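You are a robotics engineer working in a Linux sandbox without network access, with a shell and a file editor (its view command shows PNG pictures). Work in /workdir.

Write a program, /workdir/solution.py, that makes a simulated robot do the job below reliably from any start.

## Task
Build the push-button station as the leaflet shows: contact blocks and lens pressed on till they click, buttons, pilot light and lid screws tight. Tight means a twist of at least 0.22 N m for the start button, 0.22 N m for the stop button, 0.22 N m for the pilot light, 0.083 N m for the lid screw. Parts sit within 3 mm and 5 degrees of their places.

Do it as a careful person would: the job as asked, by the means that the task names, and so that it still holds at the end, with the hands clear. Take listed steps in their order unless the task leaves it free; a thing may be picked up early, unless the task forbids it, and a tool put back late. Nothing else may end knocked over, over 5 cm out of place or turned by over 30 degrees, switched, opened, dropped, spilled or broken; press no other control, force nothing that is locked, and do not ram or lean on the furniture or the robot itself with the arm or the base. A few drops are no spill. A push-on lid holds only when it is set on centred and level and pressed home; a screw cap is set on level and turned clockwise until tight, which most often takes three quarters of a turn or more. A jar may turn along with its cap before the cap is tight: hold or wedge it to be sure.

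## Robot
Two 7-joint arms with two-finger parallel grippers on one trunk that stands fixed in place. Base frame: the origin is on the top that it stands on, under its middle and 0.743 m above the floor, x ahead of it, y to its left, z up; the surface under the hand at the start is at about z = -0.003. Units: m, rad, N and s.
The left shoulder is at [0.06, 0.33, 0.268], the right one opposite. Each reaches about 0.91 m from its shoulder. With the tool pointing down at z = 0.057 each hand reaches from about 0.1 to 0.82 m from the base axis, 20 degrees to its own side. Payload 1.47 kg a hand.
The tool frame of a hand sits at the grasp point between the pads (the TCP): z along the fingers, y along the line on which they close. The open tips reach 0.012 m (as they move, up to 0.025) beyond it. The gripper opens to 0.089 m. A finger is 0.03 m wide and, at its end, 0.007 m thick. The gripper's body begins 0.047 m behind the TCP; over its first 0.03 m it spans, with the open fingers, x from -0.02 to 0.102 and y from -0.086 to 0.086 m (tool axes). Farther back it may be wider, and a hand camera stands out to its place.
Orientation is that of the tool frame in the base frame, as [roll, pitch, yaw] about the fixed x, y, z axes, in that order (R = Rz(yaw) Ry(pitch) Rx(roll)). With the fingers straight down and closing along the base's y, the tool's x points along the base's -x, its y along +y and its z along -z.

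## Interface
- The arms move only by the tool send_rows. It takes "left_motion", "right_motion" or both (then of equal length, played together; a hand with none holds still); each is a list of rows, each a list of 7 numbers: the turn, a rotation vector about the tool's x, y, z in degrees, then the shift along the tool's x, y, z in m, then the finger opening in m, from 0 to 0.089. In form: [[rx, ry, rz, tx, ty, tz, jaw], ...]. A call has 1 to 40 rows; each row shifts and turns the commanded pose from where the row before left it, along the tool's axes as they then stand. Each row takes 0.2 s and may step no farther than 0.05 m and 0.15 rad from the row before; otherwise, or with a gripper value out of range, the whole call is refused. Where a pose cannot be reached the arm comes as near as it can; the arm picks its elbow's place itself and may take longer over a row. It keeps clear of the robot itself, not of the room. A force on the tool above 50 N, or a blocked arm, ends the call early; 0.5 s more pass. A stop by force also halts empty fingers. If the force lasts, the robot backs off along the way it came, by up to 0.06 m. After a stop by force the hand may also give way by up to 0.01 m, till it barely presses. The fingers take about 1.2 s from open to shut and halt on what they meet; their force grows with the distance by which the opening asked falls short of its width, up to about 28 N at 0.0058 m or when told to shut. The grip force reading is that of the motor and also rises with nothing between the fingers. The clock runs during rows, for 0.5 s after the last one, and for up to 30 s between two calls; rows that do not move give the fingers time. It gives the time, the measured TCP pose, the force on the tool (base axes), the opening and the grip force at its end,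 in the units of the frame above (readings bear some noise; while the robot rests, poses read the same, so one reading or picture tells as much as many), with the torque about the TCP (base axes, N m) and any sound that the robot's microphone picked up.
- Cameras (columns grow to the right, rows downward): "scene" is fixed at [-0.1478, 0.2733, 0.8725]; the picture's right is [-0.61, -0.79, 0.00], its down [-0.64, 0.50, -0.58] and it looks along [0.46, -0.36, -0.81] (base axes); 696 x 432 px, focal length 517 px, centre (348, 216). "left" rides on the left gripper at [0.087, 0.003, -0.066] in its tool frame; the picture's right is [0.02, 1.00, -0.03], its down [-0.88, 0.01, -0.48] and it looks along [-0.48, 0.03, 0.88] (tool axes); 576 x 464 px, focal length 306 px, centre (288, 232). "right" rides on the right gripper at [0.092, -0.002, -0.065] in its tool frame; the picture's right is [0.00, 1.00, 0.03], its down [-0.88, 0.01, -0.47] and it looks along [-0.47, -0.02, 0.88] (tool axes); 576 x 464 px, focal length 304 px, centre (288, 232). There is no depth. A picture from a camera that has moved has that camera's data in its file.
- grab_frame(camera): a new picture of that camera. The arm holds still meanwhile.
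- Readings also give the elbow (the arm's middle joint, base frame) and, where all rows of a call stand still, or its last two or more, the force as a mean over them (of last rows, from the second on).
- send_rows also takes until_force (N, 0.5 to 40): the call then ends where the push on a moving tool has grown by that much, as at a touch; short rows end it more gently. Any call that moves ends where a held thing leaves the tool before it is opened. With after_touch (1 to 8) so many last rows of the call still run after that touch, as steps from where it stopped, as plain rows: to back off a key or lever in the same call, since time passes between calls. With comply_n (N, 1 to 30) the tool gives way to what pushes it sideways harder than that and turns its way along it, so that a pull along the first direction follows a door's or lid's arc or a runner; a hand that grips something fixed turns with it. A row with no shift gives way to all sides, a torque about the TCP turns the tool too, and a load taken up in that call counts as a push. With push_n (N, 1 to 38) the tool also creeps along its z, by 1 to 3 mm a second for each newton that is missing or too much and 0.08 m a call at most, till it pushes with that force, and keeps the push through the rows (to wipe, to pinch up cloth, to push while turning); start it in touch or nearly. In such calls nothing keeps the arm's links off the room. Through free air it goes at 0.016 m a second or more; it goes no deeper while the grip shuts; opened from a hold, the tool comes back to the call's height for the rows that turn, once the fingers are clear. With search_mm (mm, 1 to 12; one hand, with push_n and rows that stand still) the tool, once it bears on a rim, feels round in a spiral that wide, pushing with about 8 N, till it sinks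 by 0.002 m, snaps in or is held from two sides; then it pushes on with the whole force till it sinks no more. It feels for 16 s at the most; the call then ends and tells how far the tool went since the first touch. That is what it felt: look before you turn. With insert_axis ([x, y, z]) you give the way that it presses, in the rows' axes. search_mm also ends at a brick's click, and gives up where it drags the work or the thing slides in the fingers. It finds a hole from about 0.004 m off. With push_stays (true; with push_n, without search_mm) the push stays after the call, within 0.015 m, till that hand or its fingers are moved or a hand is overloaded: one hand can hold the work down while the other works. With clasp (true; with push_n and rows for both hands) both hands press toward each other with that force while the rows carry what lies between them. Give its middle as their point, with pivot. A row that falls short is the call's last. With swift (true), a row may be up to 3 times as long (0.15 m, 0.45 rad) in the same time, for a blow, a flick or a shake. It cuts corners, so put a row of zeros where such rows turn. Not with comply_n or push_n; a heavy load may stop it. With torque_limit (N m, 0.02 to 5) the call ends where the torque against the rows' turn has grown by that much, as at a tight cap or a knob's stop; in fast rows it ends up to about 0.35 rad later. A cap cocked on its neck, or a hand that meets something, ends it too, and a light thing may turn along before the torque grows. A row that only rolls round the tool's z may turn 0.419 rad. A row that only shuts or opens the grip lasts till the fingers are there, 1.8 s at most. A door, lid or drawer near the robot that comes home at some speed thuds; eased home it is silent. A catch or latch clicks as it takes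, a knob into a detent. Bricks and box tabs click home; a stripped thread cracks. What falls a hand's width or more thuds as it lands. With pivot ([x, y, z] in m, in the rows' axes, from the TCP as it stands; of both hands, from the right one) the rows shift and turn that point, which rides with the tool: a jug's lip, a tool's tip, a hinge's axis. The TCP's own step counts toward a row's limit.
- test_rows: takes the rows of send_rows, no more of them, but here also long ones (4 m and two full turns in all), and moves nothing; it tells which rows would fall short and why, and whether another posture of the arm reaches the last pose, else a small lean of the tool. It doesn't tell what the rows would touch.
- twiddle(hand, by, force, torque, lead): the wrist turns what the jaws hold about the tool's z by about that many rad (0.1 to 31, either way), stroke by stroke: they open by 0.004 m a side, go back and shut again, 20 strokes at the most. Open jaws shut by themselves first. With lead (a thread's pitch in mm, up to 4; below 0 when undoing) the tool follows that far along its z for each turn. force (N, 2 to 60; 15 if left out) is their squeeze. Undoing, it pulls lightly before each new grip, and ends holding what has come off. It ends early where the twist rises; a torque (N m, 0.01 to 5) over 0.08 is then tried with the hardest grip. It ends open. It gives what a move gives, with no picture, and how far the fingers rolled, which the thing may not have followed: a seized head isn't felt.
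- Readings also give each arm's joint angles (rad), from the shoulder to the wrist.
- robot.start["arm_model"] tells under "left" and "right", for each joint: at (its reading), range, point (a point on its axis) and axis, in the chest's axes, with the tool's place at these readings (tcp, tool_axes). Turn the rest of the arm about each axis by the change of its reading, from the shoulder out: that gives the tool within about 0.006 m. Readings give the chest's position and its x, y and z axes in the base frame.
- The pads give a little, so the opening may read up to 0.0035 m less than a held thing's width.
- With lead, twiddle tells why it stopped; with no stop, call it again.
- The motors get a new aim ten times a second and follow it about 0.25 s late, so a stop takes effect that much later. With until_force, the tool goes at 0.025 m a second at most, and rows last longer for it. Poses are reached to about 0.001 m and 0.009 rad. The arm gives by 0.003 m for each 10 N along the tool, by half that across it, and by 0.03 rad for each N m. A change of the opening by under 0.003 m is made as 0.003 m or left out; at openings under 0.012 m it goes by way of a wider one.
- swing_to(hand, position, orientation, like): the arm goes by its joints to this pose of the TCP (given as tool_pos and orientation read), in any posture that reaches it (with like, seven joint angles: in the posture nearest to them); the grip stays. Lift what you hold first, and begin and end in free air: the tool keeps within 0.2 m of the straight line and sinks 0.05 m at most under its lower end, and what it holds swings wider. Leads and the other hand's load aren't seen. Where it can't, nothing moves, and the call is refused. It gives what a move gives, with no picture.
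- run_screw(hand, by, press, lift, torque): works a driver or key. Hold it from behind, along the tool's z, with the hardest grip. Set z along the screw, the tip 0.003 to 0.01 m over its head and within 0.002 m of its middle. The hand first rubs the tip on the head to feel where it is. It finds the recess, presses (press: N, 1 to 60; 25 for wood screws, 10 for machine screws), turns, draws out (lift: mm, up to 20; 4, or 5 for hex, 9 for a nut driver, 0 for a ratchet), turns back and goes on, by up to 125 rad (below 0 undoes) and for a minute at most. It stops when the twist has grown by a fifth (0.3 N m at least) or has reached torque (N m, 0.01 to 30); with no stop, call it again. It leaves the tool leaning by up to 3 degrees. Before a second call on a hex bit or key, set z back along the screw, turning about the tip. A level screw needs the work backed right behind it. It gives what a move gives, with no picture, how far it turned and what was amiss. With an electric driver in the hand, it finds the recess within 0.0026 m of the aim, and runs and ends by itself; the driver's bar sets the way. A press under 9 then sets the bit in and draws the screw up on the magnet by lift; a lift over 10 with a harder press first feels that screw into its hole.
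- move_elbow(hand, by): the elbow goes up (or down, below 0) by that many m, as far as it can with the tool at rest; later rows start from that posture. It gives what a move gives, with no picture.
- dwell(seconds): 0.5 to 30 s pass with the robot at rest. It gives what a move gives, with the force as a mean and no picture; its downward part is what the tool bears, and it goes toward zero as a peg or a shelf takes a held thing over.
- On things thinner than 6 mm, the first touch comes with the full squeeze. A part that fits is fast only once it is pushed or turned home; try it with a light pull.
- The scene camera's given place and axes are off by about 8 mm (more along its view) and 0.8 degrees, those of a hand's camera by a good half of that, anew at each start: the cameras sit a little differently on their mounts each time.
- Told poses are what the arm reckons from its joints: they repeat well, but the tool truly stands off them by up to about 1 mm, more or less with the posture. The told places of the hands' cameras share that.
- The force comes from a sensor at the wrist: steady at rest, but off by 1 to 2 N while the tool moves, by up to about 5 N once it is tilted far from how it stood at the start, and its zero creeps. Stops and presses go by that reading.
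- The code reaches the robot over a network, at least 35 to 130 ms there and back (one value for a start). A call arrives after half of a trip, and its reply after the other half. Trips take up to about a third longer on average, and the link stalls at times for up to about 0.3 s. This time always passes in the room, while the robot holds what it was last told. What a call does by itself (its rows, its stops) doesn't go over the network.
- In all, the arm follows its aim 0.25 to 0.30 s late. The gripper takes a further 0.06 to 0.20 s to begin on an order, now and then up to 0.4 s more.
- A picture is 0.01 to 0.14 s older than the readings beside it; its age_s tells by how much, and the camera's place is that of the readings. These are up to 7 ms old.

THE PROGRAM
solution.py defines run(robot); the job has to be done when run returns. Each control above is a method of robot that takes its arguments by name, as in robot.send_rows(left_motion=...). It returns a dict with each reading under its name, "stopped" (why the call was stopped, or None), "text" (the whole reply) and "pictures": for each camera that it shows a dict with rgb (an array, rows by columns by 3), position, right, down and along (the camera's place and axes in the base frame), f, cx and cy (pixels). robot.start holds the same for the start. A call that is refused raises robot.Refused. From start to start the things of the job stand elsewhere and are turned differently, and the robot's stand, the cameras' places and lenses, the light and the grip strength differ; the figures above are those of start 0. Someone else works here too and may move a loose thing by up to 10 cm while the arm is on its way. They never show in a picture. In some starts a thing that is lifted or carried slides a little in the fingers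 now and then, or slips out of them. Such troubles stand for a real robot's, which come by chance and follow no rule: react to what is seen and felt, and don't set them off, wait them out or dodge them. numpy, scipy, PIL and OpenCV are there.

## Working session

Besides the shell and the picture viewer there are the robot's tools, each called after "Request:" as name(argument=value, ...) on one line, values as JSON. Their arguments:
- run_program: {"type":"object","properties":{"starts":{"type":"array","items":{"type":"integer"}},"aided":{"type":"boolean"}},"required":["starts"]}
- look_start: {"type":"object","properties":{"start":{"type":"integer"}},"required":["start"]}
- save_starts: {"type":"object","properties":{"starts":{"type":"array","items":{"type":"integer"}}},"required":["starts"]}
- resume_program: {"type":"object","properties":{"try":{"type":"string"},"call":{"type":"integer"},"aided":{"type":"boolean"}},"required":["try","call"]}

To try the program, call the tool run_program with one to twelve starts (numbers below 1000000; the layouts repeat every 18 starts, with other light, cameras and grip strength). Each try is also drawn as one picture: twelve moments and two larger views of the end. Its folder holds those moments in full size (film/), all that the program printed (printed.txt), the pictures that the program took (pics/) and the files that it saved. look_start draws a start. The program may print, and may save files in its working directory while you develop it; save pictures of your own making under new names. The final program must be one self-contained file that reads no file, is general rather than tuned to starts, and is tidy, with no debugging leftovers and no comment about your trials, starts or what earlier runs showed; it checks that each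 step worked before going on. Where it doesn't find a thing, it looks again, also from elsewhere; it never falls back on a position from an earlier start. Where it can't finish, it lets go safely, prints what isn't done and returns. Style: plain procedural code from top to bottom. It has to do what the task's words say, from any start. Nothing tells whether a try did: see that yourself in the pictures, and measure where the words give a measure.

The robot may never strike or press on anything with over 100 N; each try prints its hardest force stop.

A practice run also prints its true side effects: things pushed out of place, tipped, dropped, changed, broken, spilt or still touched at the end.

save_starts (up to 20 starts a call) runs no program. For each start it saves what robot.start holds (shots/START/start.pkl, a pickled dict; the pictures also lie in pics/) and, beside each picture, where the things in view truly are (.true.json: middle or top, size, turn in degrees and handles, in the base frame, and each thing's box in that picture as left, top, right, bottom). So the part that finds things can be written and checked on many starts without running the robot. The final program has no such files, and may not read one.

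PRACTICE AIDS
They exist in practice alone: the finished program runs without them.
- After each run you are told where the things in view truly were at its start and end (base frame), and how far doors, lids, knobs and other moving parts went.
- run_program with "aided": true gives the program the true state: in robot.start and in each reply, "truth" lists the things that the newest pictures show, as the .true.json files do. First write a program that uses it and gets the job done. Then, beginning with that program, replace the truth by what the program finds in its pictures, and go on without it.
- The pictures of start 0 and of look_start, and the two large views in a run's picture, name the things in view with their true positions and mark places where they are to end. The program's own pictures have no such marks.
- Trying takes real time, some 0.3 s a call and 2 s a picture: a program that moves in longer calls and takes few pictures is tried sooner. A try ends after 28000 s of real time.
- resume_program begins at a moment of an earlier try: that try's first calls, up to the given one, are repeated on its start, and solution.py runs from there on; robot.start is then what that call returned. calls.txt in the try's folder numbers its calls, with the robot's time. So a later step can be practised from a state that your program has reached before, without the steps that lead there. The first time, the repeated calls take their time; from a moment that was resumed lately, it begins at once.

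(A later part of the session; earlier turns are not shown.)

```bash
cd /workdir; ls; ls src dev; wc -l src/*.py dev/*.py; cat mk.sh lg.sh lq.sh
```

```text
dev
lg.sh
lq.sh
mk.sh
old
pics
runs
shots
solution.py
src
start0
v
dev:
c1.pkl
c1.py
c2.pkl
c2.py
c3.pkl
c3.py
c4.py
c5.py
c6.py
c7.py
e1.py
e2.py
e3.py
e4.py
e5.py
e6.py
e7.py
hooks0.py
hooks_log.py
kin0.py
lib0.py
m0.pkl
m0b.pkl
mont.py
o1.py
o2.py
o3.py
o4.py
o5.py
o6.py
o7.py
o8.py
off.py
p1_geom.py
p3_vision.py
s0.pkl
s1.pkl
s11.pkl
s2.pkl
s3.pkl
s7.pkl
t1.py
t2.py
t3.py
t4.py
t5.py
t6.py
t7.py
vis_dev.py
vw.py
x.py

src:
p1_geom.py
p2_parts.py
p3_vision.py
p4_motion.py
p5_survey.py
p6_handle.py
   186 src/p1_geom.py
    98 src/p2_parts.py
   253 src/p3_vision.py
   277 src/p4_motion.py
   342 src/p5_survey.py
   226 src/p6_handle.py
    16 dev/c1.py
    22 dev/c2.py
    34 dev/c3.py
    20 dev/c4.py
    18 dev/c5.py
    45 dev/c6.py
    26 dev/c7.py
    17 dev/e1.py
    11 dev/e2.py
     8 dev/e3.py
    13 dev/e4.py
    33 dev/e5.py
    42 dev/e6.py
    12 dev/e7.py
    42 dev/hooks0.py
    39 dev/hooks_log.py
    57 dev/kin0.py
    53 dev/lib0.py
    16 dev/mont.py
    21 dev/o1.py
    14 dev/o2.py
    32 dev/o3.py
    14 dev/o4.py
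    45 dev/o5.py
    23 dev/o6.py
    13 dev/o7.py
    24 dev/o8.py
    42 dev/off.py
   132 dev/p1_geom.py
   194 dev/p3_vision.py
    12 dev/t1.py
    29 dev/t2.py
    28 dev/t3.py
    19 dev/t4.py
    11 dev/t5.py
     9 dev/t6.py
    13 dev/t7.py
   184 dev/vis_dev.py
    12 dev/vw.py
    43 dev/x.py
  2820 total
#!/bin/bash
cd /workdir; cat src/p[1-9]*.py dev/hooks_log.py "$@" > solution.py
#!/bin/bash
# compact log view: lg.sh run [from] [to]
sed -n "${2:-1},${3:-\$}p" /workdir/runs/$1/log.txt | sed -E "s/send_rows/sr/; s/'until_force'/uf/; s/\{\} //; s/ q \[[^]]*\]//; s/np.float64//g; s/\{'position[^}]*\} //; s/, /,/g" | cut -c1-${W:-230}
#!/bin/bash
W=330 /workdir/lg.sh "$@" | sed -E 's/ T \[[^]]*\]//' | grep -v -E "swing_to [lr]|^[0-9]+ [0-9./]+ sr . [0-9]+ \[[^]]*\] F \[-?0\.[0-9],-?0\.[0-9],-?0\.[0-9]\] w [0-9.]+ g [0-9.]+$" | awk '/^   # [-0-9.]+ \[/{printf "%s",$0; next}{printf "\n%s",$0}'; echo
```

```bash
cd /workdir; cat src/p1_geom.py src/p2_parts.py
```

```text
"""Builds the push-button station of the leaflet with two arms and their hand cameras."""
import cv2
import numpy as np
from scipy.spatial.transform import Rotation

MM = 0.001
EX, EY, EZ = np.eye(3)
HANDS = ("left", "right")
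COLOURS = ("table", "red", "green", "blue", "white", "black", "yellow", "amber", "wood", "metal", "any")
HUES = {"red": (-35, 25, 0.4), "amber": (-80, -36, 0.45), "yellow": (-100, -66, 0.5), "green": (-175, -115, 0.35),
        "blue": (90, 150, 0.3), "wood": (-90, -20, 0.25)}
OPEN = 0.089
CELL, MAP_CORNER, MAP_SIZE = 0.002, np.array([-0.15, -0.9]), (640, 900)
LAYERS = np.r_[0:0.06:0.005, 0.06:0.32:0.015]
LEAST_MARK = {"base": 0.17, "lid": 0.22}
ON_TABLE = (0.01, 0.01, 0.0003, 0.003, 0.003, 0.3)
KINDS = (["base", "lid"] + [f"{colour} block" for colour in ("green", "green", "red", "red", "white", "blue")]
         + ["black grommet", "white grommet", "green plate", "red plate", "white plate", "start button",
            "pilot button", "stop button", "screw", "screw", "lens"])
S = {}


# ---------------------------------------------------------------- geometry

def unit(v):
    v = np.asarray(v, float)
    return v / (np.linalg.norm(v, axis=-1, keepdims=True) + 1e-12)


def norm(v):
    return np.linalg.norm(v, axis=-1)


def vec(x, y, z):
    return np.array([x, y, z], float)


def spin(vector):
    return Rotation.from_rotvec(vector).as_matrix()


def turn(axis, degrees):
    return spin(unit(axis) * np.radians(degrees))


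def rotvec(R):
    return Rotation.from_matrix(R).as_rotvec()


def angle_between(a, b):
    return np.degrees(np.arccos(np.clip(unit(a) @ unit(b), -1, 1)))


def heading(v):
    return np.degrees(np.arctan2(v[1], v[0]))


def pointing_down(azimuth, lean=0.0):
    """Tool axes with the camera's side toward the azimuth; a positive lean raises the camera."""
    return turn(EZ, azimuth) @ np.diag([1.0, -1.0, -1.0]) @ turn(EY, lean)


def lattice(axes, spans, step):
    ticks = [np.arange(-(span // step), span // step + 1) * step for span in spans]
    return np.stack(np.meshgrid(*ticks), -1).reshape(-1, len(spans)) @ np.array(axes)


# ---------------------------------------------------------------- shapes, in mm
# A piece has convex solids (planes), edge samples and skin samples. An edge sample holds its
# point, its tangent, the normals of the two faces that meet there and a flag for edges seen
# only as an outline. A skin sample holds its point, its normal and its colour.

def edge_line(a, b, n1, n2, smooth=0, gap=1.5):
    a, b = np.asarray(a, float), np.asarray(b, float)
    count = int(np.clip(round(norm(b - a) / gap), 2, 50))
    at = (np.arange(count)[:, None] + 0.5) / count
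    return np.hstack([a + at * (b - a), np.tile(np.r_[unit(b - a), n1, n2, smooth], (count, 1))])


def spread(low, high, gap=3.5):
    count = int(np.ceil(abs(high - low) / gap))
    return low + (high - low) * (np.arange(count) + 0.5) / max(count, 1)


def box(x0, x1, y0, y1, z0, z1, colour="any", fillet=0.0):
    ends = np.array([sorted((x0, x1)), sorted((y0, y1)), sorted((z0, z1))], float)
    axes = np.eye(3)
    planes = [np.r_[axes[i] * (2 * k - 1), ends[i, k] * (2 * k - 1) - 0.3 * fillet] for i in range(3) for k in (0, 1)]
    edges, skin = [], []
    for i in range(3):
        j, k = (i + 1) % 3, (i + 2) % 3
        face = np.stack(np.meshgrid(spread(*ends[j]), spread(*ends[k])), -1).reshape(-1, 2) @ axes[[j, k]]
        for u in (0, 1):
            tail = np.r_[axes[i] * (2 * u - 1), COLOURS.index(colour)]
            skin.append(np.c_[face + axes[i] * ends[i, u], np.tile(tail, (len(face), 1))])
        for u, v in ((0, 0), (0, 1), (1, 0), (1, 1)):
            n1, n2 = axes[j] * (2 * u - 1), axes[k] * (2 * v - 1)
            corner = axes[j] * ends[j, u] + axes[k] * ends[k, v] - fillet * (n1 + n2)
            a, b = corner + axes[i] * (ends[i, 0] + fillet), corner + axes[i] * (ends[i, 1] - fillet)
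            fan = [n1 * np.cos(w) + n2 * np.sin(w) for w in np.linspace(0, np.pi / 2, 4 if fillet else 2)]
            for m1, m2 in zip(fan, fan[1:]):
                edges.append(edge_line(a + fillet * unit(m1 + m2), b + fillet * unit(m1 + m2), m1, m2, fillet > 0))
    return [np.array(planes)], np.vstack(edges), np.vstack(skin)


def ring(radius, centre, normal=EZ):
    """A circle drawn on a flat face, such as the rim of a hole."""
    u = unit(np.cross(normal, EY if abs(normal[1]) < 0.5 else EX))
    v = np.cross(normal, u)
    a = np.linspace(0, 2 * np.pi, 16 if radius < 5 else 48, endpoint=False)[:, None]
    out, along = np.cos(a) * u + np.sin(a) * v, np.cos(a) * v - np.sin(a) * u
    edges = np.hstack([centre + radius * out, along, np.tile(np.r_[normal, normal, 0], (len(a), 1))])
    return [], edges, np.zeros((0, 7))


def lathe(profile, colour="any", x=0.0, y=0.0):
    """A turned body; the profile lists (radius, height) from the foot's rim to the top's rim."""
    path = np.array([(0, profile[0][1])] + list(profile) + [(0, profile[-1][1])], float)
    step = np.diff(path, axis=0)
    slope = unit(np.c_[step[:, 1], -step[:, 0]])
    count = 24 if path[:, 0].max() < 5 else 48
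    a = np.linspace(0, 2 * np.pi, count, endpoint=False)
    out, centre = np.c_[np.cos(a), np.sin(a), 0 * a], vec(x, y, 0)
    normals = [out * n[0] + EZ * n[1] for n in slope]
    solids, edges, skin = [], [], []
    for i, n in enumerate(normals):
        for share in spread(0, 1, 3 / norm(step[i])):
            r, z = path[i] + share * step[i]
            skin.append(np.c_[centre + out * r + EZ * z, n, 0 * a + COLOURS.index(colour)][::2 if r > 6 else 4])
        foot, top = (centre + out * r + EZ * z for r, z in path[i:i + 2])
        if i > 0:
            edges.append(np.c_[foot, np.cross(EZ, out), normals[i - 1], n, 0 * a])
        if step[i, 1] > 0:
            n1, n2 = n @ turn(EZ, 180 / count), n @ turn(EZ, -180 / count)
            edges += [edge_line(foot[k], top[k], n1[k], n2[k], 1) for k in range(count)]
            sides = np.c_[n, np.sum(n * foot, 1) - 0.02 * path[i, 0]][::count // 12]
            solids.append(np.vstack([sides, np.r_[EZ, path[i + 1, 1]], np.r_[-EZ, -path[i, 1]]]))
    return solids, np.vstack(edges), np.vstack(skin)


def join(pieces, spots=()):
    """Joins pieces into a shape in metres; spots of (centre, radius, colour) repaint its skin."""
    solids = [solid for piece in pieces for solid in piece[0]]
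    edges, skin = (np.vstack([piece[k] for piece in pieces]) for k in (1, 2))
    shape = {"planes": np.vstack(solids) * [1, 1, 1, MM], "first": np.cumsum([0] + [len(s) for s in solids[:-1]])}
    for a, b in ((6, 9), (9, 6)):
        edges = edges[~inside(shape, (edges[:, :3] + 0.1 * edges[:, a:a + 3] - 0.02 * edges[:, b:b + 3]) * MM)]
    skin = skin[~inside(shape, (skin[:, :3] + 0.5 * skin[:, 3:6]) * MM)]
    for centre, radius, colour in spots:
        skin[norm(skin[:, :3] - centre) < radius, 6] = COLOURS.index(colour)
    shape.update(P=edges[:, :3] * MM, T=edges[:, 3:6], A=edges[:, 6:9], B=edges[:, 9:12], smooth=edges[:, 12] > 0,
                 skin=skin[:, :3] * MM, normal=skin[:, 3:6], colour=skin[:, 6].astype(int))
    points = np.vstack([shape["P"], shape["skin"]])
    shape["cloud"] = points[np.unique(np.round(points / (1.5 * MM)), axis=0, return_index=True)[1]]
    shape["middle"] = (points.min(0) + points.max(0)) / 2
    return shape


def inside(shape, points, margin=0.0):
    height = points @ shape["planes"][:, :3].T - shape["planes"][:, 3]
    return (np.maximum.reduceat(height, shape["first"], axis=1) < margin).any(1)


def hidden(shape, points, eye, margin=-0.15 * MM):
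    """Which points the shape hides from the eye; all in the shape's frame."""
    normals = shape["planes"][:, :3].T
    room = shape["planes"][:, 3] + margin - points @ normals
    rate = (eye - points) @ normals
    rate[np.abs(rate) < 1e-9] = 1e-9
    t = room / rate
    enter = np.maximum.reduceat(np.where(rate < 0, t, 0), shape["first"], axis=1)
    leave = np.minimum.reduceat(np.where(rate > 0, t, 1), shape["first"], axis=1)
    return (leave > np.maximum(enter, 0)).any(1)


def to_world(body, points):
    return points * body.get("scale", S["scale"]) @ body["R"].T + body["t"]


def to_body(body, points):
    return (points - body["t"]) @ body["R"] / body.get("scale", S["scale"])


def middle(body):
    return to_world(body, body["shape"]["middle"])


# ---------------------------------------------------------------- the kit at scale 1
# Each part stands upright on its origin; +y is the back of the station.

def base_shape():
    pieces = [box(-100, 100, -29, 29, 0.5, 3.6, "black"), box(-100, 100, -29, -26.1, 3.6, 24, "black"),
              box(-100, 100, 26.1, 29, 3.6, 24, "black")]
    for k in (-1, 1):
        ends = (k * 100, k * 97.1)
        pieces += [box(*ends, -26.1, -18.2, 3.6, 24, "black"), box(*ends, 0.2, 26.1, 3.6, 24, "black"),
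                   box(*ends, -18.2, 0.2, 3.6, 8, "black"), box(k * 84, k * 96, 13, 25, 3.6, 55, "black"),
                   ring(2, vec(k * 90, 19, 55)), box(k * 77.2, k * 87.1, -25.35, -23.2, 3.6, 28, "black")]
        pieces += [lathe([(1.4, 3.6), (1.4, 11)], "black", 26 * i - 65, 4 + k * 11) for i in range(6)]
    return join(pieces)


def lid_shape():
    pieces = [box(-100, 100, -29.1, 29.1, 0, 33.9, "yellow", 2)] + [ring(2.5, vec(x, 19, 33.9)) for x in (-90, 90)]
    for x in (-52, 0, 52):
        pieces += [lathe([(12.9, 33.9), (12.9, 36.4)], "yellow", x, 4), ring(10.9, vec(x, 4, 36.4))]
    holes = [(vec(x, 4, 36.4), 11.5, "any") for x in (-52, 0, 52)]
    return join(pieces, holes + [(vec(x, -29, 17), 12, "any") for x in range(-50, 51, 10)])


def block_shape(colour):
    pieces = [box(-5.7, 5.7, -17.9, 17.9, 0, 33, colour), box(-2.8, 2.8, -2.8, 2.8, 33, 37, "black")]
    spots = []
    for k in (-1, 1):
        pieces += [ring(2, vec(0, k * 11, 0), -EZ), ring(3.2, vec(0, k * 11.6, 33))]
        spots += [(vec(0, k * 11, 0), 3, "any"), (vec(0, k * 11.6, 33), 4.5, "any"), (vec(0, k * 19.5, 25), 6, "any")]
    return join(pieces, spots)


def grommet_shape(colour):
    return join([box(k * 1.9, k * 7, -11.9, 11.9, 0, 18, colour, 1) for k in (1, -1)]
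                + [box(-1.9, 1.9, -8.7, 8.7, 1, 16.5, "any")])


def plate_shape(colour):
    return join([box(-18, 18, -31.2, 16.8, 0, 4, colour), ring(13.1, 4 * EZ)],
                [(4 * EZ, 14, "any"), (4 * EZ, 9, "table")] + [(vec(x, -24, 4), 5.5, "any") for x in range(-12, 13, 4)])


def button_shape(collar, *head):
    return join([lathe([(10.5, 0), (10.5, 13.3)], "black"), lathe([(15.5, 13.3), (15.5, 25.2)], collar), *head])


def kit_shapes():
    shapes = {"base": base_shape(), "lid": lid_shape(),
              "start button": button_shape("metal", lathe([(12, 25.2), (12, 30.5), (10.5, 31.5)], "green")),
              "pilot button": button_shape("black", lathe([(7, 25.2), (7, 32), (5.5, 33)], "white")),
              "stop button": button_shape("metal", lathe([(9, 25.2), (9, 31)], "black"),
                                          lathe([(19, 31), (19, 41), (15.5, 44.8), (8, 47)], "red")),
              "lens": join([lathe([(12, 0), (12, 11.7), (7.5, 14.4)], "amber")]),
              "screw": join([lathe([(2.2, 0), (2.2, 13)], "metal"), lathe([(4.5, 13), (4.5, 16), (3, 17.5)], "metal")])}
    shapes.update({f"{colour} block": block_shape(colour) for colour in ("green", "red", "white", "blue")})
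    shapes.update({f"{colour} plate": plate_shape(colour) for colour in ("green", "red", "white")})
    shapes.update({f"{colour} grommet": grommet_shape(colour) for colour in ("black", "white")})
    return shapes


def grip_faces(kind, up):
    """Where the pads may bear: the closing axis, the width, and the face's half length, foot and top."""
    flats = {"base": [(EY, 58, 30, 2, 24)], "lid": [(EY, 58.2, 30, 2, 32)],
             "block": [(EX, 11.4, 17.9, 0, 33), (EY, 35.8, 5.7, 0, 33)],
             "grommet": [(EX, 14, 11, 1, 17), (EY, 23.8, 6, 1, 17)], "plate": [(EX, 36, 20, 0, 4), (EY, 48, 17, 0, 4)]}
    rounds = {"stop button": (38, 2, 31, 41), "button": (31, 2, 13.3, 25.2), "lens": (24, 2, 0, 11.7),
              "screw": (9, 1.5, 13, 16)}
    if family(kind) in flats:
        return flats[family(kind)]
    axes = [turn(EZ, k)[:, 0] for k in range(0, 180, 15)] if abs(up[2]) > 0.9 else [unit(np.cross(EZ, up))]
    return [(axis, *(rounds.get(kind) or rounds[family(kind)])) for axis in axes]


def is_round(kind):
    return family(kind) in ("button", "lens", "screw")


def resting_ways(kind):
    """The turns from upright in which a part can lie on the table, the likeliest first."""
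    flat, side, over = turn(EY, 90), turn(EX, 90), turn(EY, 180)
    ways = {"block": [flat, np.eye(3), side], "screw": [turn(EY, 80)], "stop button": [turn(EY, 80), np.eye(3)],
            "button": [np.eye(3), flat, over], "grommet": [np.eye(3), flat, side], "plate": [np.eye(3), over],
            "lens": [np.eye(3), flat, over], "lid": [np.eye(3)], "base": [np.eye(3)]}
    return ways.get(kind) or ways[family(kind)]


def family(kind):
    return kind.split()[-1]


def resting(kind, R, place):
    """A body of this kind with these axes that lies on the table with its middle over the place."""
    body = {"kind": kind, "shape": S["shapes"][kind], "R": R, "t": np.zeros(3)}
    foot = 0 if R[2, 2] > 0.999 else to_world(body, body["shape"]["cloud"])[:, 2].min()
    body["t"] = vec(*(place[:2] - middle(body)[:2]), S["table"] - foot)
    return body
```

```bash
cd /workdir; cat src/p3_vision.py
```

```text
# ---------------------------------------------------------------- pictures

def pad_tip(jaw):
    """How far the pads reach beyond the tool point; the fingers swing on links."""
    return -0.0361 + np.sqrt(0.0602 ** 2 - (min(jaw, OPEN) / 2 - 0.007) ** 2)


def finger_solids(jaw):
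    w, t = jaw / MM / 2, pad_tip(jaw) / MM
    return join([box(-16.5, 16.5, k * (w - 0.6), k * (w + 8), t - 45, t + 1.5) for k in (1, -1)]
                + [box(-9, 9, k * w, k * (w + 15), t - 45, t - 13) for k in (1, -1)]
                + [box(-19, 19, k * (w - 3), k * (w + 32), t - 90, t - 36) for k in (1, -1)])


def finger_body(view):
    """The sharp edges of the fingers that stand in a hand's picture."""
    w, t = view["jaw"] / MM / 2, pad_tip(view["jaw"]) / MM
    solids, edges = [], []
    for k in (1, -1):
        out, pad = k * EY, k * (w + 0.12)
        edges += [edge_line((-11, pad, t), (11, pad, t), -out, EZ, gap=0.6),
                  edge_line((-14.6, pad, t - 35), (-14.6, pad, t - 3), -out, -EX, gap=1),
                  edge_line((14.6, pad, t - 35), (14.6, pad, t - 3), -out, EX, gap=2),
                  edge_line((15.7, k * (w + 7.05), t - 13), (15.7, k * (w + 7.05), t - 1.5), out, EX, gap=0.5),
                  edge_line((15.7, k * (w + 2.17), t - 35), (15.7, k * (w + 2.17), t - 2), -out, EX, gap=2),
                  edge_line((15.7, k * (w + 3.2), t - 0.9), (15.7, k * (w + 6.2), t - 0.9), EZ, EX, gap=0.3)]
        solids += box(-14, 14, k * (w + 0.5), k * (w + 6.5), t - 45, t - 0.8)[0]
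    shape = join([(solids, np.vstack(edges), np.zeros((0, 7)))])
    return {"kind": "fingers", "shape": shape, "R": view["R"], "t": view["p"], "scale": 1.0}


def make_view(picture, hand, pose, jaw):
    """A hand's picture with its camera and the fingers that stand in it."""
    axes = spin(rotvec(np.array([picture["right"], picture["down"], picture["along"]]).T))
    view = {"rgb": np.ascontiguousarray(picture["rgb"], np.uint8), "hand": hand, "jaw": jaw, "p": pose[0], "R": pose[1],
            "f": picture["f"], "mid": np.array([picture["cx"], picture["cy"]]) - 0.5,
            "told": (np.array(picture["position"], float), axes), "fingers": finger_solids(jaw)}
    view["soft"] = cv2.GaussianBlur(view["rgb"].astype(np.float32), (0, 0), 0.6)
    set_mount(view, S["mount"][hand])
    return view


def set_mount(view, error):
    place, axes = view["told"]
    view["c"], view["C"] = place + axes @ error[:3], axes @ spin(error[3:])


def project(view, points):
    local = (points - view["c"]) @ view["C"]
    return local[..., :2] / np.maximum(local[..., 2:], 1e-3) * view["f"] + view["mid"]


def sample(image, pixels, mode=cv2.INTER_LINEAR):
    """The image at these pixels; any number of them in any arrangement."""
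    flat = pixels.reshape(-1, 2).astype(np.float32)
    grid = np.resize(flat, (len(flat) // 1024 + 1, 1024, 2))
    values = cv2.remap(image, grid, None, mode, borderMode=cv2.BORDER_REPLICATE)
    return values.reshape((-1,) + image.shape[2:])[:len(flat)].reshape(pixels.shape[:-1] + image.shape[2:])


def in_picture(view, points, border=5):
    pixels = project(view, points)
    return ((pixels > border) & (pixels < np.array(view["rgb"].shape[1::-1]) - 1 - border)).all(-1)


def unblocked(view, points, others=()):
    """Which points lie in the picture and behind neither the fingers nor the other bodies."""
    seen = in_picture(view, points)
    seen &= ~hidden(view["fingers"], (points - view["p"]) @ view["R"], (view["c"] - view["p"]) @ view["R"])
    for other in others:
        seen &= ~hidden(other["shape"], to_body(other, points), to_body(other, view["c"]), 0.3 * MM)
    return seen


def tones(view):
    """Per pixel: red over green, blue over green and brightness, as logarithms."""
    light = np.log(cv2.GaussianBlur(view["soft"], (0, 0), 0.6) + 6)
    return np.dstack([light[..., 0] - light[..., 1], light[..., 2] - light[..., 1], light.mean(2)])


def bit(colour):
    return 1 << COLOURS.index(colour)


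def paint(view):
    """Per pixel, one bit for each colour that it could be; the bare table serves as the standard."""
    if "paint" in view:
        return view["paint"]
    tone = tones(view) - np.r_[S["tint"][view["hand"]], 0].astype(np.float32)
    off_table = norm(tone[..., :2])
    tone[..., 2] -= np.median(tone[..., 2][off_table < max(0.06, np.percentile(off_table, 3))])
    a, b, light = tone[..., 0] - 0.15, tone[..., 1] - 0.04, tone[..., 2]
    strength, hue = np.hypot(a, b), np.degrees(np.arctan2(b, a))
    table = (off_table < 0.075) & (light > -0.9) & (light < 0.4)
    rules = {"table": table, "any": strength >= 0, "white": (strength < 0.16) & (light > -0.15) & ~table,
             "black": (strength < 0.2) & (light < -0.2) & ~table | (light < -1.1), "metal": (strength < 0.16) & ~table}
    for colour, (low, high, least) in HUES.items():
        rules[colour] = (hue > low) & (hue < high) & (strength > least)
    view["paint"] = sum(mask.astype(np.uint16) * bit(colour) for colour, mask in rules.items()) * beside_fingers(view)
    return view["paint"]


def beside_fingers(view):
    height, width = view["rgb"].shape[:2]
    pixels = np.dstack(np.meshgrid(np.arange(3, width, 6), np.arange(3, height, 6))).reshape(-1, 2)
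    far = np.c_[(pixels - view["mid"]) / view["f"], np.ones(len(pixels))] @ view["C"].T * 0.3 + view["c"]
    covered = hidden(view["fingers"], (far - view["p"]) @ view["R"], (view["c"] - view["p"]) @ view["R"])
    return cv2.resize(np.uint8(~covered).reshape(-1, len(range(3, width, 6))), (width, height))


# ---------------------------------------------------------------- fitting shapes to pictures

def edge_samples(body, view, others=(), outline=False, most=1500):
    """The body's edge samples that the camera sees: points, pixels and normals in the picture."""
    shape, eye = body["shape"], to_body(body, view["c"])
    ray = unit(eye - shape["P"])
    a, b = np.sum(ray * shape["A"], 1), np.sum(ray * shape["B"], 1)
    index = np.flatnonzero(np.where(shape["smooth"] | outline, a * b < 0, np.maximum(a, b) > 0.05))
    index = index[::len(index) // most + 1]
    index = index[~hidden(shape, shape["P"][index], eye)]
    points = to_world(body, shape["P"][index])
    seen = in_picture(view, points) if body["kind"] == "fingers" else unblocked(view, points, others)
    index, points = index[seen], points[seen]
    pixels = project(view, points)
    along = unit(project(view, points + 1e-4 * shape["T"][index] @ body["R"].T) - pixels)
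    return points, pixels, along[:, ::-1] * [1, -1]


def skin_samples(body, view, others=(), most=300):
    """The body's coloured skin samples that the camera sees: points, colour bits and weights."""
    shape, eye = body["shape"], to_body(body, view["c"])
    facing = np.sum(unit(eye - shape["skin"]) * shape["normal"], 1)
    index = np.flatnonzero((facing > 0.3) & (shape["colour"] != COLOURS.index("any")))
    index = index[::len(index) // most + 1]
    index = index[~hidden(shape, shape["skin"][index], eye)]
    index = index[unblocked(view, to_world(body, shape["skin"][index]), others)]
    colour = shape["colour"][index]
    weight = facing[index] / np.sqrt(np.bincount(colour, facing[index])[colour])
    return to_world(body, shape["skin"][index]), 1 << colour, weight / (weight.sum() + 1e-9)


def colour_scores(view, skin, shifts):
    """The share of the skin samples that meet their colour after each of the shifts."""
    points, bits, weight = skin
    return (sample(paint(view), project(view, points + shifts[:, None]), cv2.INTER_NEAREST) & bits > 0) @ weight


def edge_scores(view, points, normal, shifts, blur):
    """How well the edge samples meet the picture's edges, in place and direction, after each shift."""
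    if blur not in view:
        soft = cv2.GaussianBlur(view["soft"], (0, 0), blur)
        gx, gy = (cv2.Sobel(soft, cv2.CV_32F, k, 1 - k) * (blur + 0.5) / 8 for k in (1, 0))
        field = np.dstack([np.sum(gx * gx - gy * gy, 2), np.sum(2 * gx * gy, 2)])
        strength = np.sqrt(norm(field))[..., None] + 1e-6
        view[blur] = field / (strength * (strength + 12))
    field = sample(view[blur], project(view, points + shifts[:, None]))
    double = np.c_[normal[:, 0] ** 2 - normal[:, 1] ** 2, 2 * normal[:, 0] * normal[:, 1]]
    return np.maximum(np.sum(field * double, 2), -0.1).sum(1) / (len(points) + 3)


def edge_terms(body, view, reach, others=(), outline=False):
    """Per sample: its point, the offset (px) of the nearest edge, a weight, and d(offset)/d(point)."""
    points, pixels, normal = edge_samples(body, view, others, outline)
    steps = np.arange(-2 * reach - 2, 2 * reach + 3) * 0.5
    line = pixels[:, None] + steps[:, None] * normal[:, None]
    profile = sum(sample(view["soft"], line + k * normal[:, None, ::-1] * [1, -1]) for k in (-1, 0, 1)) / 3
    slope, steps = norm(profile[:, 2:] - profile[:, :-2]), steps[2:-2]
    peak = (slope[:, 1:-1] >= slope[:, 2:]) & (slope[:, 1:-1] > slope[:, :-2])
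    merit = np.sqrt(slope[:, 1:-1]) * peak / (1 + (1.5 * steps / reach) ** 2)
    best, rows = merit.argmax(1), np.arange(len(points))
    a, b, c = (slope[rows, best + k] for k in range(3))
    offset = steps[best] + 0.25 * np.clip((a - c) / np.minimum(a - 2 * b + c, -1e-6), -1, 1)
    weight = np.clip((b - 2) / 10, 0, 1) * peak.any(1) / (1 + (offset / (0.2 * reach + 0.1)) ** 2)
    local = (points - view["c"]) @ view["C"]
    rate = np.c_[normal, -np.sum(normal * local[:, :2], 1) / local[:, 2]] * (view["f"] / local[:, 2:]) @ view["C"].T
    return points, offset, weight, rate


def refine(body, views, freedom, others=(), frame=np.eye(3), reaches=(4, 3, 2, 2, 1)):
    """A copy of the body fitted to the views; freedom is its leeway along and about the frame's axes."""
    body, stiffness, total = dict(body), np.diag(2 / np.square(freedom)), np.zeros(6)
    for reach in reaches:
        hessian, gradient, centre = stiffness.copy(), -stiffness @ total, middle(body)
        for view in views:
            points, offset, weight, rate = edge_terms(body, view, reach, others)
            jacobian = np.c_[rate @ frame, np.cross(points - centre, rate) @ frame]
            hessian += jacobian.T @ (jacobian * weight[:, None])
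            gradient += jacobian.T @ (weight * offset)
        step = np.linalg.solve(hessian, gradient)
        total += step
        change = spin(frame @ step[3:])
        body["t"], body["R"] = centre + frame @ step[:3] + change @ (body["t"] - centre), change @ body["R"]
    return body


def judge(body, views, others=()):
    """From 0 to 1: how well the body's edges and colours agree with the views."""
    marks = [0.0]
    for view in views:
        weight = edge_terms(body, view, 3, others)[2]
        colour = colour_scores(view, skin_samples(body, view, others), np.zeros((1, 3)))[0]
        marks.append(weight.sum() / (len(weight) + 3) * colour)
    return sum(marks) / max(len(views), 1)


def best_shift(body, views, shifts, blur, others=()):
    """The shift after which the body agrees best with the views, and how well."""
    score = np.zeros(len(shifts))
    for view in views:
        points, _, normal = edge_samples(body, view, others, most=120)
        colour = colour_scores(view, skin_samples(body, view, others, 80), shifts)
        score += (edge_scores(view, points, normal, shifts, blur) + 0.3) * colour
    return shifts[score.argmax()], score.max()


def rough_mount(hand, views):
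    """Finds the camera's true seat from where its own fingers stand in the pictures."""
    error = np.zeros(6)
    for span, step, blur in ((0.012, 0.001, 2.0), (0.0015, 0.0003, 1.0)):
        shifts = lattice(np.diag([1, 1, 1.6]), [span] * 3, step)
        score = 0
        for view in views:
            set_mount(view, error)
            points, _, normal = edge_samples(finger_body(view), view, most=200)
            score = score + edge_scores(view, points, normal, -shifts @ view["C"].T, blur)
        error[:3] += shifts[score.argmax()]
    S["mount"][hand] = error


def fine_mount(hand, views, bodies, reaches=(4, 4, 3, 3, 3, 2, 2, 2, 1, 1)):
    """Fits the camera's seat, the kit's scale and the poses of upright bodies to the hand's views."""
    size, views = 7 + 4 * len(bodies), [view for view in views if view["hand"] == hand]
    fingers = [finger_body(view) for view in views]
    for reach in reaches:
        hessian, gradient = np.diag([1e4] * 6 + [10.0] * (size - 6)), np.zeros(size)
        for view, own in zip(views, fingers):
            for k, body in enumerate(bodies + [own]):
                points, offset, weight, rate = edge_terms(body, view, reach)
                jacobian = np.zeros((len(points), size))
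                jacobian[:, :6] = -np.c_[rate @ view["C"], np.cross(points - view["c"], rate) @ view["C"]]
                if body is not own:
                    arm = points - body["t"]
                    jacobian[:, 6] = np.sum(rate * arm, 1) / S["scale"]
                    jacobian[:, 7 + 4 * k:11 + 4 * k] = np.c_[rate, np.cross(arm, rate)[:, 2]]
                hessian += jacobian.T @ (jacobian * weight[:, None])
                gradient += jacobian.T @ (weight * offset)
        step = np.linalg.solve(hessian, gradient)
        S["mount"][hand], S["scale"] = S["mount"][hand] + step[:6], S["scale"] + step[6]
        for body, change in zip(bodies, step[7:].reshape(-1, 4)):
            body["t"], body["R"] = body["t"] + change[:3], spin(EZ * change[3]) @ body["R"]
        for view in views:
            set_mount(view, S["mount"][hand])
```

```bash
cd /workdir; cat src/p4_motion.py
```

```text
# ---------------------------------------------------------------- arms: kinematics and room

def load_arms(start):
    chest, axes = np.array(start["chest position"]), np.array(start["chest axes"]).T
    S["arm"] = {}
    for hand in HANDS:
        model = start["arm_model"][hand]
        S["arm"][hand] = {"at": np.array(model["at"]), "range": np.array(model["range"]),
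                          "point": np.array(model["point"]) @ axes.T + chest, "axis": unit(model["axis"]) @ axes.T,
                          "tcp": axes @ model["tcp"] + chest, "R": spin(rotvec(axes @ np.array(model["tool_axes"]).T))}


def shoulder(hand):
    return S["arm"][hand]["point"][0]


def forward(hand, q):
    """Tool places, tool axes, joint points and joint axes for an array of postures."""
    arm = S["arm"][hand]
    R, t, points, axes = np.tile(np.eye(3), (len(q), 1, 1)), np.zeros((len(q), 3)), [], []
    for i, (point, axis) in enumerate(zip(arm["point"], arm["axis"])):
        points.append(R @ point + t)
        axes.append(R @ axis)
        R = R @ spin(np.outer(q[:, i] - arm["at"][i], axis))
        t = points[-1] - R @ point
    return R @ arm["tcp"] + t, R @ arm["R"], np.stack(points, 1), np.stack(axes, 1)


def inverse(hand, p, R, q, rounds=30):
    """Postures with a high elbow for arrays of poses, starting from q, and what they miss by."""
    low, high = S["arm"][hand]["range"].T + [[0.1], [-0.1]]
    low[5] = 0.15
    for k in range(rounds):
        p0, R0, points, axes = forward(hand, q)
        miss = np.c_[p - p0, 0.3 * rotvec(R @ R0.transpose(0, 2, 1))][..., None]
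        JT = np.concatenate([np.cross(axes, p0[:, None] - points), 0.3 * axes], 2)
        J = JT.transpose(0, 2, 1)
        drift = (-q * [0, 0, 0.3, 0, 0.05, 0, 0] * (k < rounds - 5))[..., None]
        step = (drift + JT @ np.linalg.solve(J @ JT + 1e-4 * np.eye(6), miss - J @ drift))[..., 0]
        q = np.clip(q + step / np.maximum(1, np.abs(step).max(1, keepdims=True) / 0.5), low, high)
    return q, norm(miss[..., 0])


def strain(hand, q):
    """A cost that grows as postures near a joint's stop, a stretched arm or a straight wrist."""
    low, high = S["arm"][hand]["range"].T
    slack = np.minimum(q - low, high - q)
    return (np.sum(np.maximum(0.45 - slack, 0) ** 2, 1) * 12 + np.abs(q[:, 2]) + 0.25 * np.abs(q[:, 4])
            + 0.08 * np.abs(q[:, 6]) + 4 * np.maximum(0.9 - q[:, 3], 0) + 3 * np.maximum(0.45 - q[:, 5], 0)
            + np.maximum(-0.9 - q[:, 1], 0) + np.maximum(np.abs(q[:, 4]) - 1.3, 0))


def postures(hand, poses):
    """The easiest posture for each pose and its cost, which is infinite out of reach."""
    p, R = (np.array([pose[k] for pose in poses]) for k in (0, 1))
    wrist = p - 0.25 * R[:, :, 2] - shoulder(hand)
    swivel = np.arctan2(wrist[:, 1], wrist[:, 0]) * np.sign(S["arm"][hand]["axis"][0][2])
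    seeds = np.repeat([[0, 0, 0, 2, 0, 1.2, roll] for roll in (-2.0, 0.0, 2.0)], len(p), axis=0)
    seeds[:, 0] = np.tile(swivel, 3)
    q, miss = inverse(hand, np.tile(p, (3, 1)), np.tile(R, (3, 1, 1)), seeds)
    cost = np.where(miss < 0.5 * MM, strain(hand, q), np.inf).reshape(3, -1)
    return q.reshape(3, -1, 7)[cost.argmin(0), np.arange(len(p))], cost.min(0)


def gripper_boxes(jaw):
    """Low and high corners of the boxes that hold one half of the gripper, in tool axes."""
    w, t = jaw / MM / 2, pad_tip(jaw) / MM
    return np.array([[(-15.7, w, -47), (15.7, w + 7, t + 1)], [(-7.5, w, -47), (7.5, w + 14, t - 14)],
                     [(-19, w, -47), (19, w + 28, t - 38)], [(-20, 0, -80), (20, max(w + 42, 60), -47)],
                     [(20, 0, -140), (102, 24, -47)], [(-40, 0, -150), (40, 60, -77)],
                     [(-46, 0, -290), (46, 46, -150)]]) * MM


def lowest(boxes, up):
    """The least height of the gripper's boxes over the tool point, for an upward way in tool axes."""
    ups = np.array([up, up * [1, -1, 1]])[:, None]
    return np.minimum(boxes[:, 0] * ups, boxes[:, 1] * ups).sum(-1).min()


def over_table(p, R, jaw):
    return p[2] - S["table"] + lowest(gripper_boxes(jaw)[2:], R[2])


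def clearance(p, R, jaw, cloud):
    """The gripper's distance from the cloud and the wall; the table counts for all but the fingers."""
    boxes, (normal, distance) = gripper_boxes(jaw), S["wall"]
    least = min(over_table(p, R, jaw), distance - p @ normal + lowest(boxes, -normal @ R) - 0.05)
    local = (cloud - p) @ R
    local[:, 1] = np.abs(local[:, 1])
    local = local[(local[:, 1] < 0.13) & (np.abs(local[:, 0] - 0.03) < 0.12) & (local[:, 2] < 0.07)]
    for k, (low, high) in enumerate(boxes):
        out = np.maximum(low - local, local - high)
        gap = norm(np.maximum(out, 0)).min(initial=0.04)
        least = min(least, gap if k < 3 else gap - 4 * MM)
    return min(least, 0.036)


def arm_clearance(hand, q, cloud):
    """The distance of the wrist and forearm from the table, the wall and the cloud, for one posture."""
    points = forward(hand, q[None])[2][0]
    spine = points[5] + np.linspace(0, 1, 6)[:, None] * (points[3] - points[5])
    tall = cloud[cloud[:, 2] > spine[:, 2].min() - 0.11]
    wall = S["wall"][1] - (spine @ S["wall"][0]).max() - 0.03
    return min(norm(tall[:, None] - spine).min(initial=1.0), spine[:, 2].min() - S["table"], wall) - 0.06


def obstacles(without=(), coarse=False):
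    """Points on the fixtures and on the parts that are not in a hand."""
    parts = [part for part in S["parts"] if part["t"] is not None and "held" not in part
             and not any(part is other for other in without)]
    cloud = np.vstack([S["fixtures"]] + [to_world(part, part["shape"]["cloud"]) for part in parts])
    if coarse:
        cell = np.floor(cloud / 0.012).astype(np.int64) @ [1, 1000, 1000000]
        cloud = cloud[np.unique(cell, return_index=True)[1]]
    return cloud


# ---------------------------------------------------------------- arms: moves

def command(control, **arguments):
    S["last"] = getattr(S["robot"], control)(**arguments)
    return S["last"]


def reading(hand, name):
    return np.array(S["last"][f"{hand}_{name}"], float)


def tool(hand):
    return reading(hand, "tool_pos"), Rotation.from_euler("xyz", reading(hand, "orientation")).as_matrix()


def aim(hand):
    """The pose from which the next row starts: the last one asked, unless the free tool reads otherwise."""
    (p, R), (p0, R0) = tool(hand), S["aim"].get(hand, tool(hand))
    if norm(reading(hand, "force")) > 2.5:
        return p0, R0
    if norm(p - p0) > 1.3 * MM or norm(rotvec(R0.T @ R)) > 0.012:
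        return p, R
    return p0 + 0.3 * (p - p0), R0 @ spin(0.3 * rotvec(R0.T @ R))


def send(hand, rows, **options):
    for first in range(0, len(rows), 40):
        motion = [[float(value) for value in row] for row in rows[first:first + 40]]
        reply = command("send_rows", **{f"{hand}_motion": motion}, **options)
        if reply["stopped"] or "push_n" in options:
            S["aim"].pop(hand, None)
        if reply["stopped"]:
            break
    return reply


def hold_still(hand, rows=1, **options):
    return send(hand, [[0] * 6 + [S["jaw"][hand]]] * rows, **options)


def set_jaw(hand, jaw):
    S["jaw"][hand] = float(np.clip(jaw, 0, OPEN))
    hold_still(hand)
    return float(reading(hand, "width"))


def move(hand, p, R=None, step=0.035, **options):
    """Takes the tool along a straight line."""
    p0, R0 = aim(hand)
    twist = np.zeros(3) if R is None else rotvec(R0.T @ R)
    count = int(np.ceil(max(norm(p - p0) / step, norm(twist) / 0.13, 1)))
    rows = [[*np.degrees(twist / count), *((p - p0) @ R0 @ spin(twist * k / count) / count), S["jaw"][hand]]
            for k in range(count)]
    S["aim"][hand] = p, R0 if R is None else R
    return send(hand, rows, **options)


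def line_poses(start, end, gap=0.03):
    twist = rotvec(start[1].T @ end[1])
    shares = np.linspace(0, 1, int(max(norm(end[0] - start[0]) / gap, norm(twist) / 0.25)) + 2)
    return start[0] + np.outer(shares, end[0] - start[0]), start[1] @ spin(np.outer(shares, twist))


def follow(hand, q, start, end):
    """The posture in which a straight move ends, or None where the arm cannot follow it."""
    for p, R in zip(*line_poses(start, end, 0.06)):
        q, miss = inverse(hand, p[None], R[None], q[None], 8)
        q = q[0]
        if miss[0] > MM:
            return None
    return q


def path_clearance(hand, places, axes, cloud):
    """The least room that the gripper and what it holds have along these poses."""
    least = min(clearance(p, R, max(S["jaw"][hand], 0.04), cloud) for p, R in zip(places, axes))
    for part in S["parts"]:
        if part.get("held") == hand:
            offset, axes_in_hand = part["in hand"]
            points = part["shape"]["cloud"][::len(part["shape"]["cloud"]) // 40] * S["scale"] @ axes_in_hand.T + offset
            for p, R in zip(places, axes):
                world = points @ R.T + p
                near = cloud[(cloud[:, 2] > world[:, 2].min() - 0.04) & (norm(cloud - p) < 0.2)]
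                least = min(least, norm(near[:, None] - world).min(initial=1.0) - 0.008, world[:, 2].min() - S["table"])
    return least


def raised(hand, pose, height):
    """The pose lifted to a height, and drawn toward the shoulder if the arm is too short for it."""
    p, R = vec(*pose[0][:2], max(pose[0][2], height)), pose[1]
    wrist = p - 0.25 * R[:, 2] - shoulder(hand)
    excess = norm(wrist[:2]) - np.sqrt(max(0.68 ** 2 - wrist[2] ** 2, 0.01))
    return p - unit(wrist * [1, 1, 0]) * np.clip(excess, 0, p[2] - pose[0][2]), R


def swing_clearance(hand, q0, q1, cloud):
    path = q0 + np.outer(np.linspace(0, 1, int(np.abs(q1 - q0).max() / 0.12) + 4), q1 - q0)
    places, axes = forward(hand, path)[:2]
    if places[:, 2].min() < min(places[0, 2], places[-1, 2]) - 0.04:
        return -1.0
    return min(path_clearance(hand, places, axes, cloud), min(arm_clearance(hand, q, cloud) for q in path[::2]))


def travel(hand, p, R):
    """Takes the hand from free air to a pose in free air, over whatever stands between."""
    if S["working"] != hand:
        idle, S["working"] = S["working"], hand
        park(idle)
        S["table"] = S["level"].get(hand, S["table"])
    return fly(hand, p, R)


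def park(hand):
    """Takes the hand out to its side or, where the wall is near, up beside its shoulder."""
    side, (normal, distance) = np.sign(shoulder(hand)[1]), S["wall"]
    room = distance - shoulder(hand) @ normal - 0.19
    azimuth, out = side * 80, vec(0.34, 0, 0.08)
    if room < 0.25:
        azimuth, out = heading(normal) - side * np.degrees(np.arccos(np.clip(room / 0.26, -1, 1))), vec(0.26, 0, 0.2)
    fly(hand, shoulder(hand) + turn(EZ, azimuth) @ out, pointing_down(azimuth))


def swing(hand, q, pose, splits=2):
    """Goes by the joints to a posture; a swing that is refused is tried in halves."""
    try:
        command("swing_to", hand=hand, position=pose[0].tolist(), like=q.tolist(),
                orientation=Rotation.from_matrix(pose[1]).as_euler("xyz").tolist())
    except S["robot"].Refused:
        half = (reading(hand, "joint angles") + q) / 2
        between = [value[0] for value in forward(hand, half[None])[:2]]
        return splits > 0 and swing(hand, half, between, splits - 1) and swing(hand, q, pose, splits - 1)
    S["aim"][hand] = pose
    return not S["last"]["stopped"]


def fly(hand, p, R):
    cloud, start, q0 = obstacles(coarse=True), tool(hand), reading(hand, "joint angles")
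    q1 = postures(hand, [(p, R)])[0][0]
    if norm(p - start[0]) < 0.15 and norm(rotvec(start[1].T @ R)) < 0.6:
        places, axes = line_poses(start, (p, R), 0.015)
        q = follow(hand, q0, start, (p, R))
        room = min(0.02, 0.8 * path_clearance(hand, places[[0, -1]], axes[[0, -1]], cloud))
        if q is not None and np.abs(q - q1).max() < 0.5 and path_clearance(hand, places, axes, cloud) >= room:
            return not move(hand, p, R)["stopped"]
    for height in S["table"] + np.array([0.09, 0.12, 0.15, 0.19, 0.25, 0.32, 0.39]):
        over_start, over_goal = raised(hand, tool(hand), height), raised(hand, (p, R), height)
        q0 = reading(hand, "joint angles")
        qa, qb = follow(hand, q0, tool(hand), over_start), follow(hand, q1, (p, R), over_goal)
        if qb is None or swing_clearance(hand, q0 if qa is None else qa, qb, cloud) < (0.018 if height < 0.35 else 0):
            continue
        if norm(over_start[0] - tool(hand)[0]) > 5 * MM and move(hand, *over_start)["stopped"]:
            return False
        if swing(hand, qb, over_goal):
            if norm(over_goal[0] - p) > 2 * MM:
                move(hand, p, R)
            return not S["last"]["stopped"] and norm(tool(hand)[0] - p) < 0.01
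        if S["last"]["stopped"]:
            return False
    return False
```

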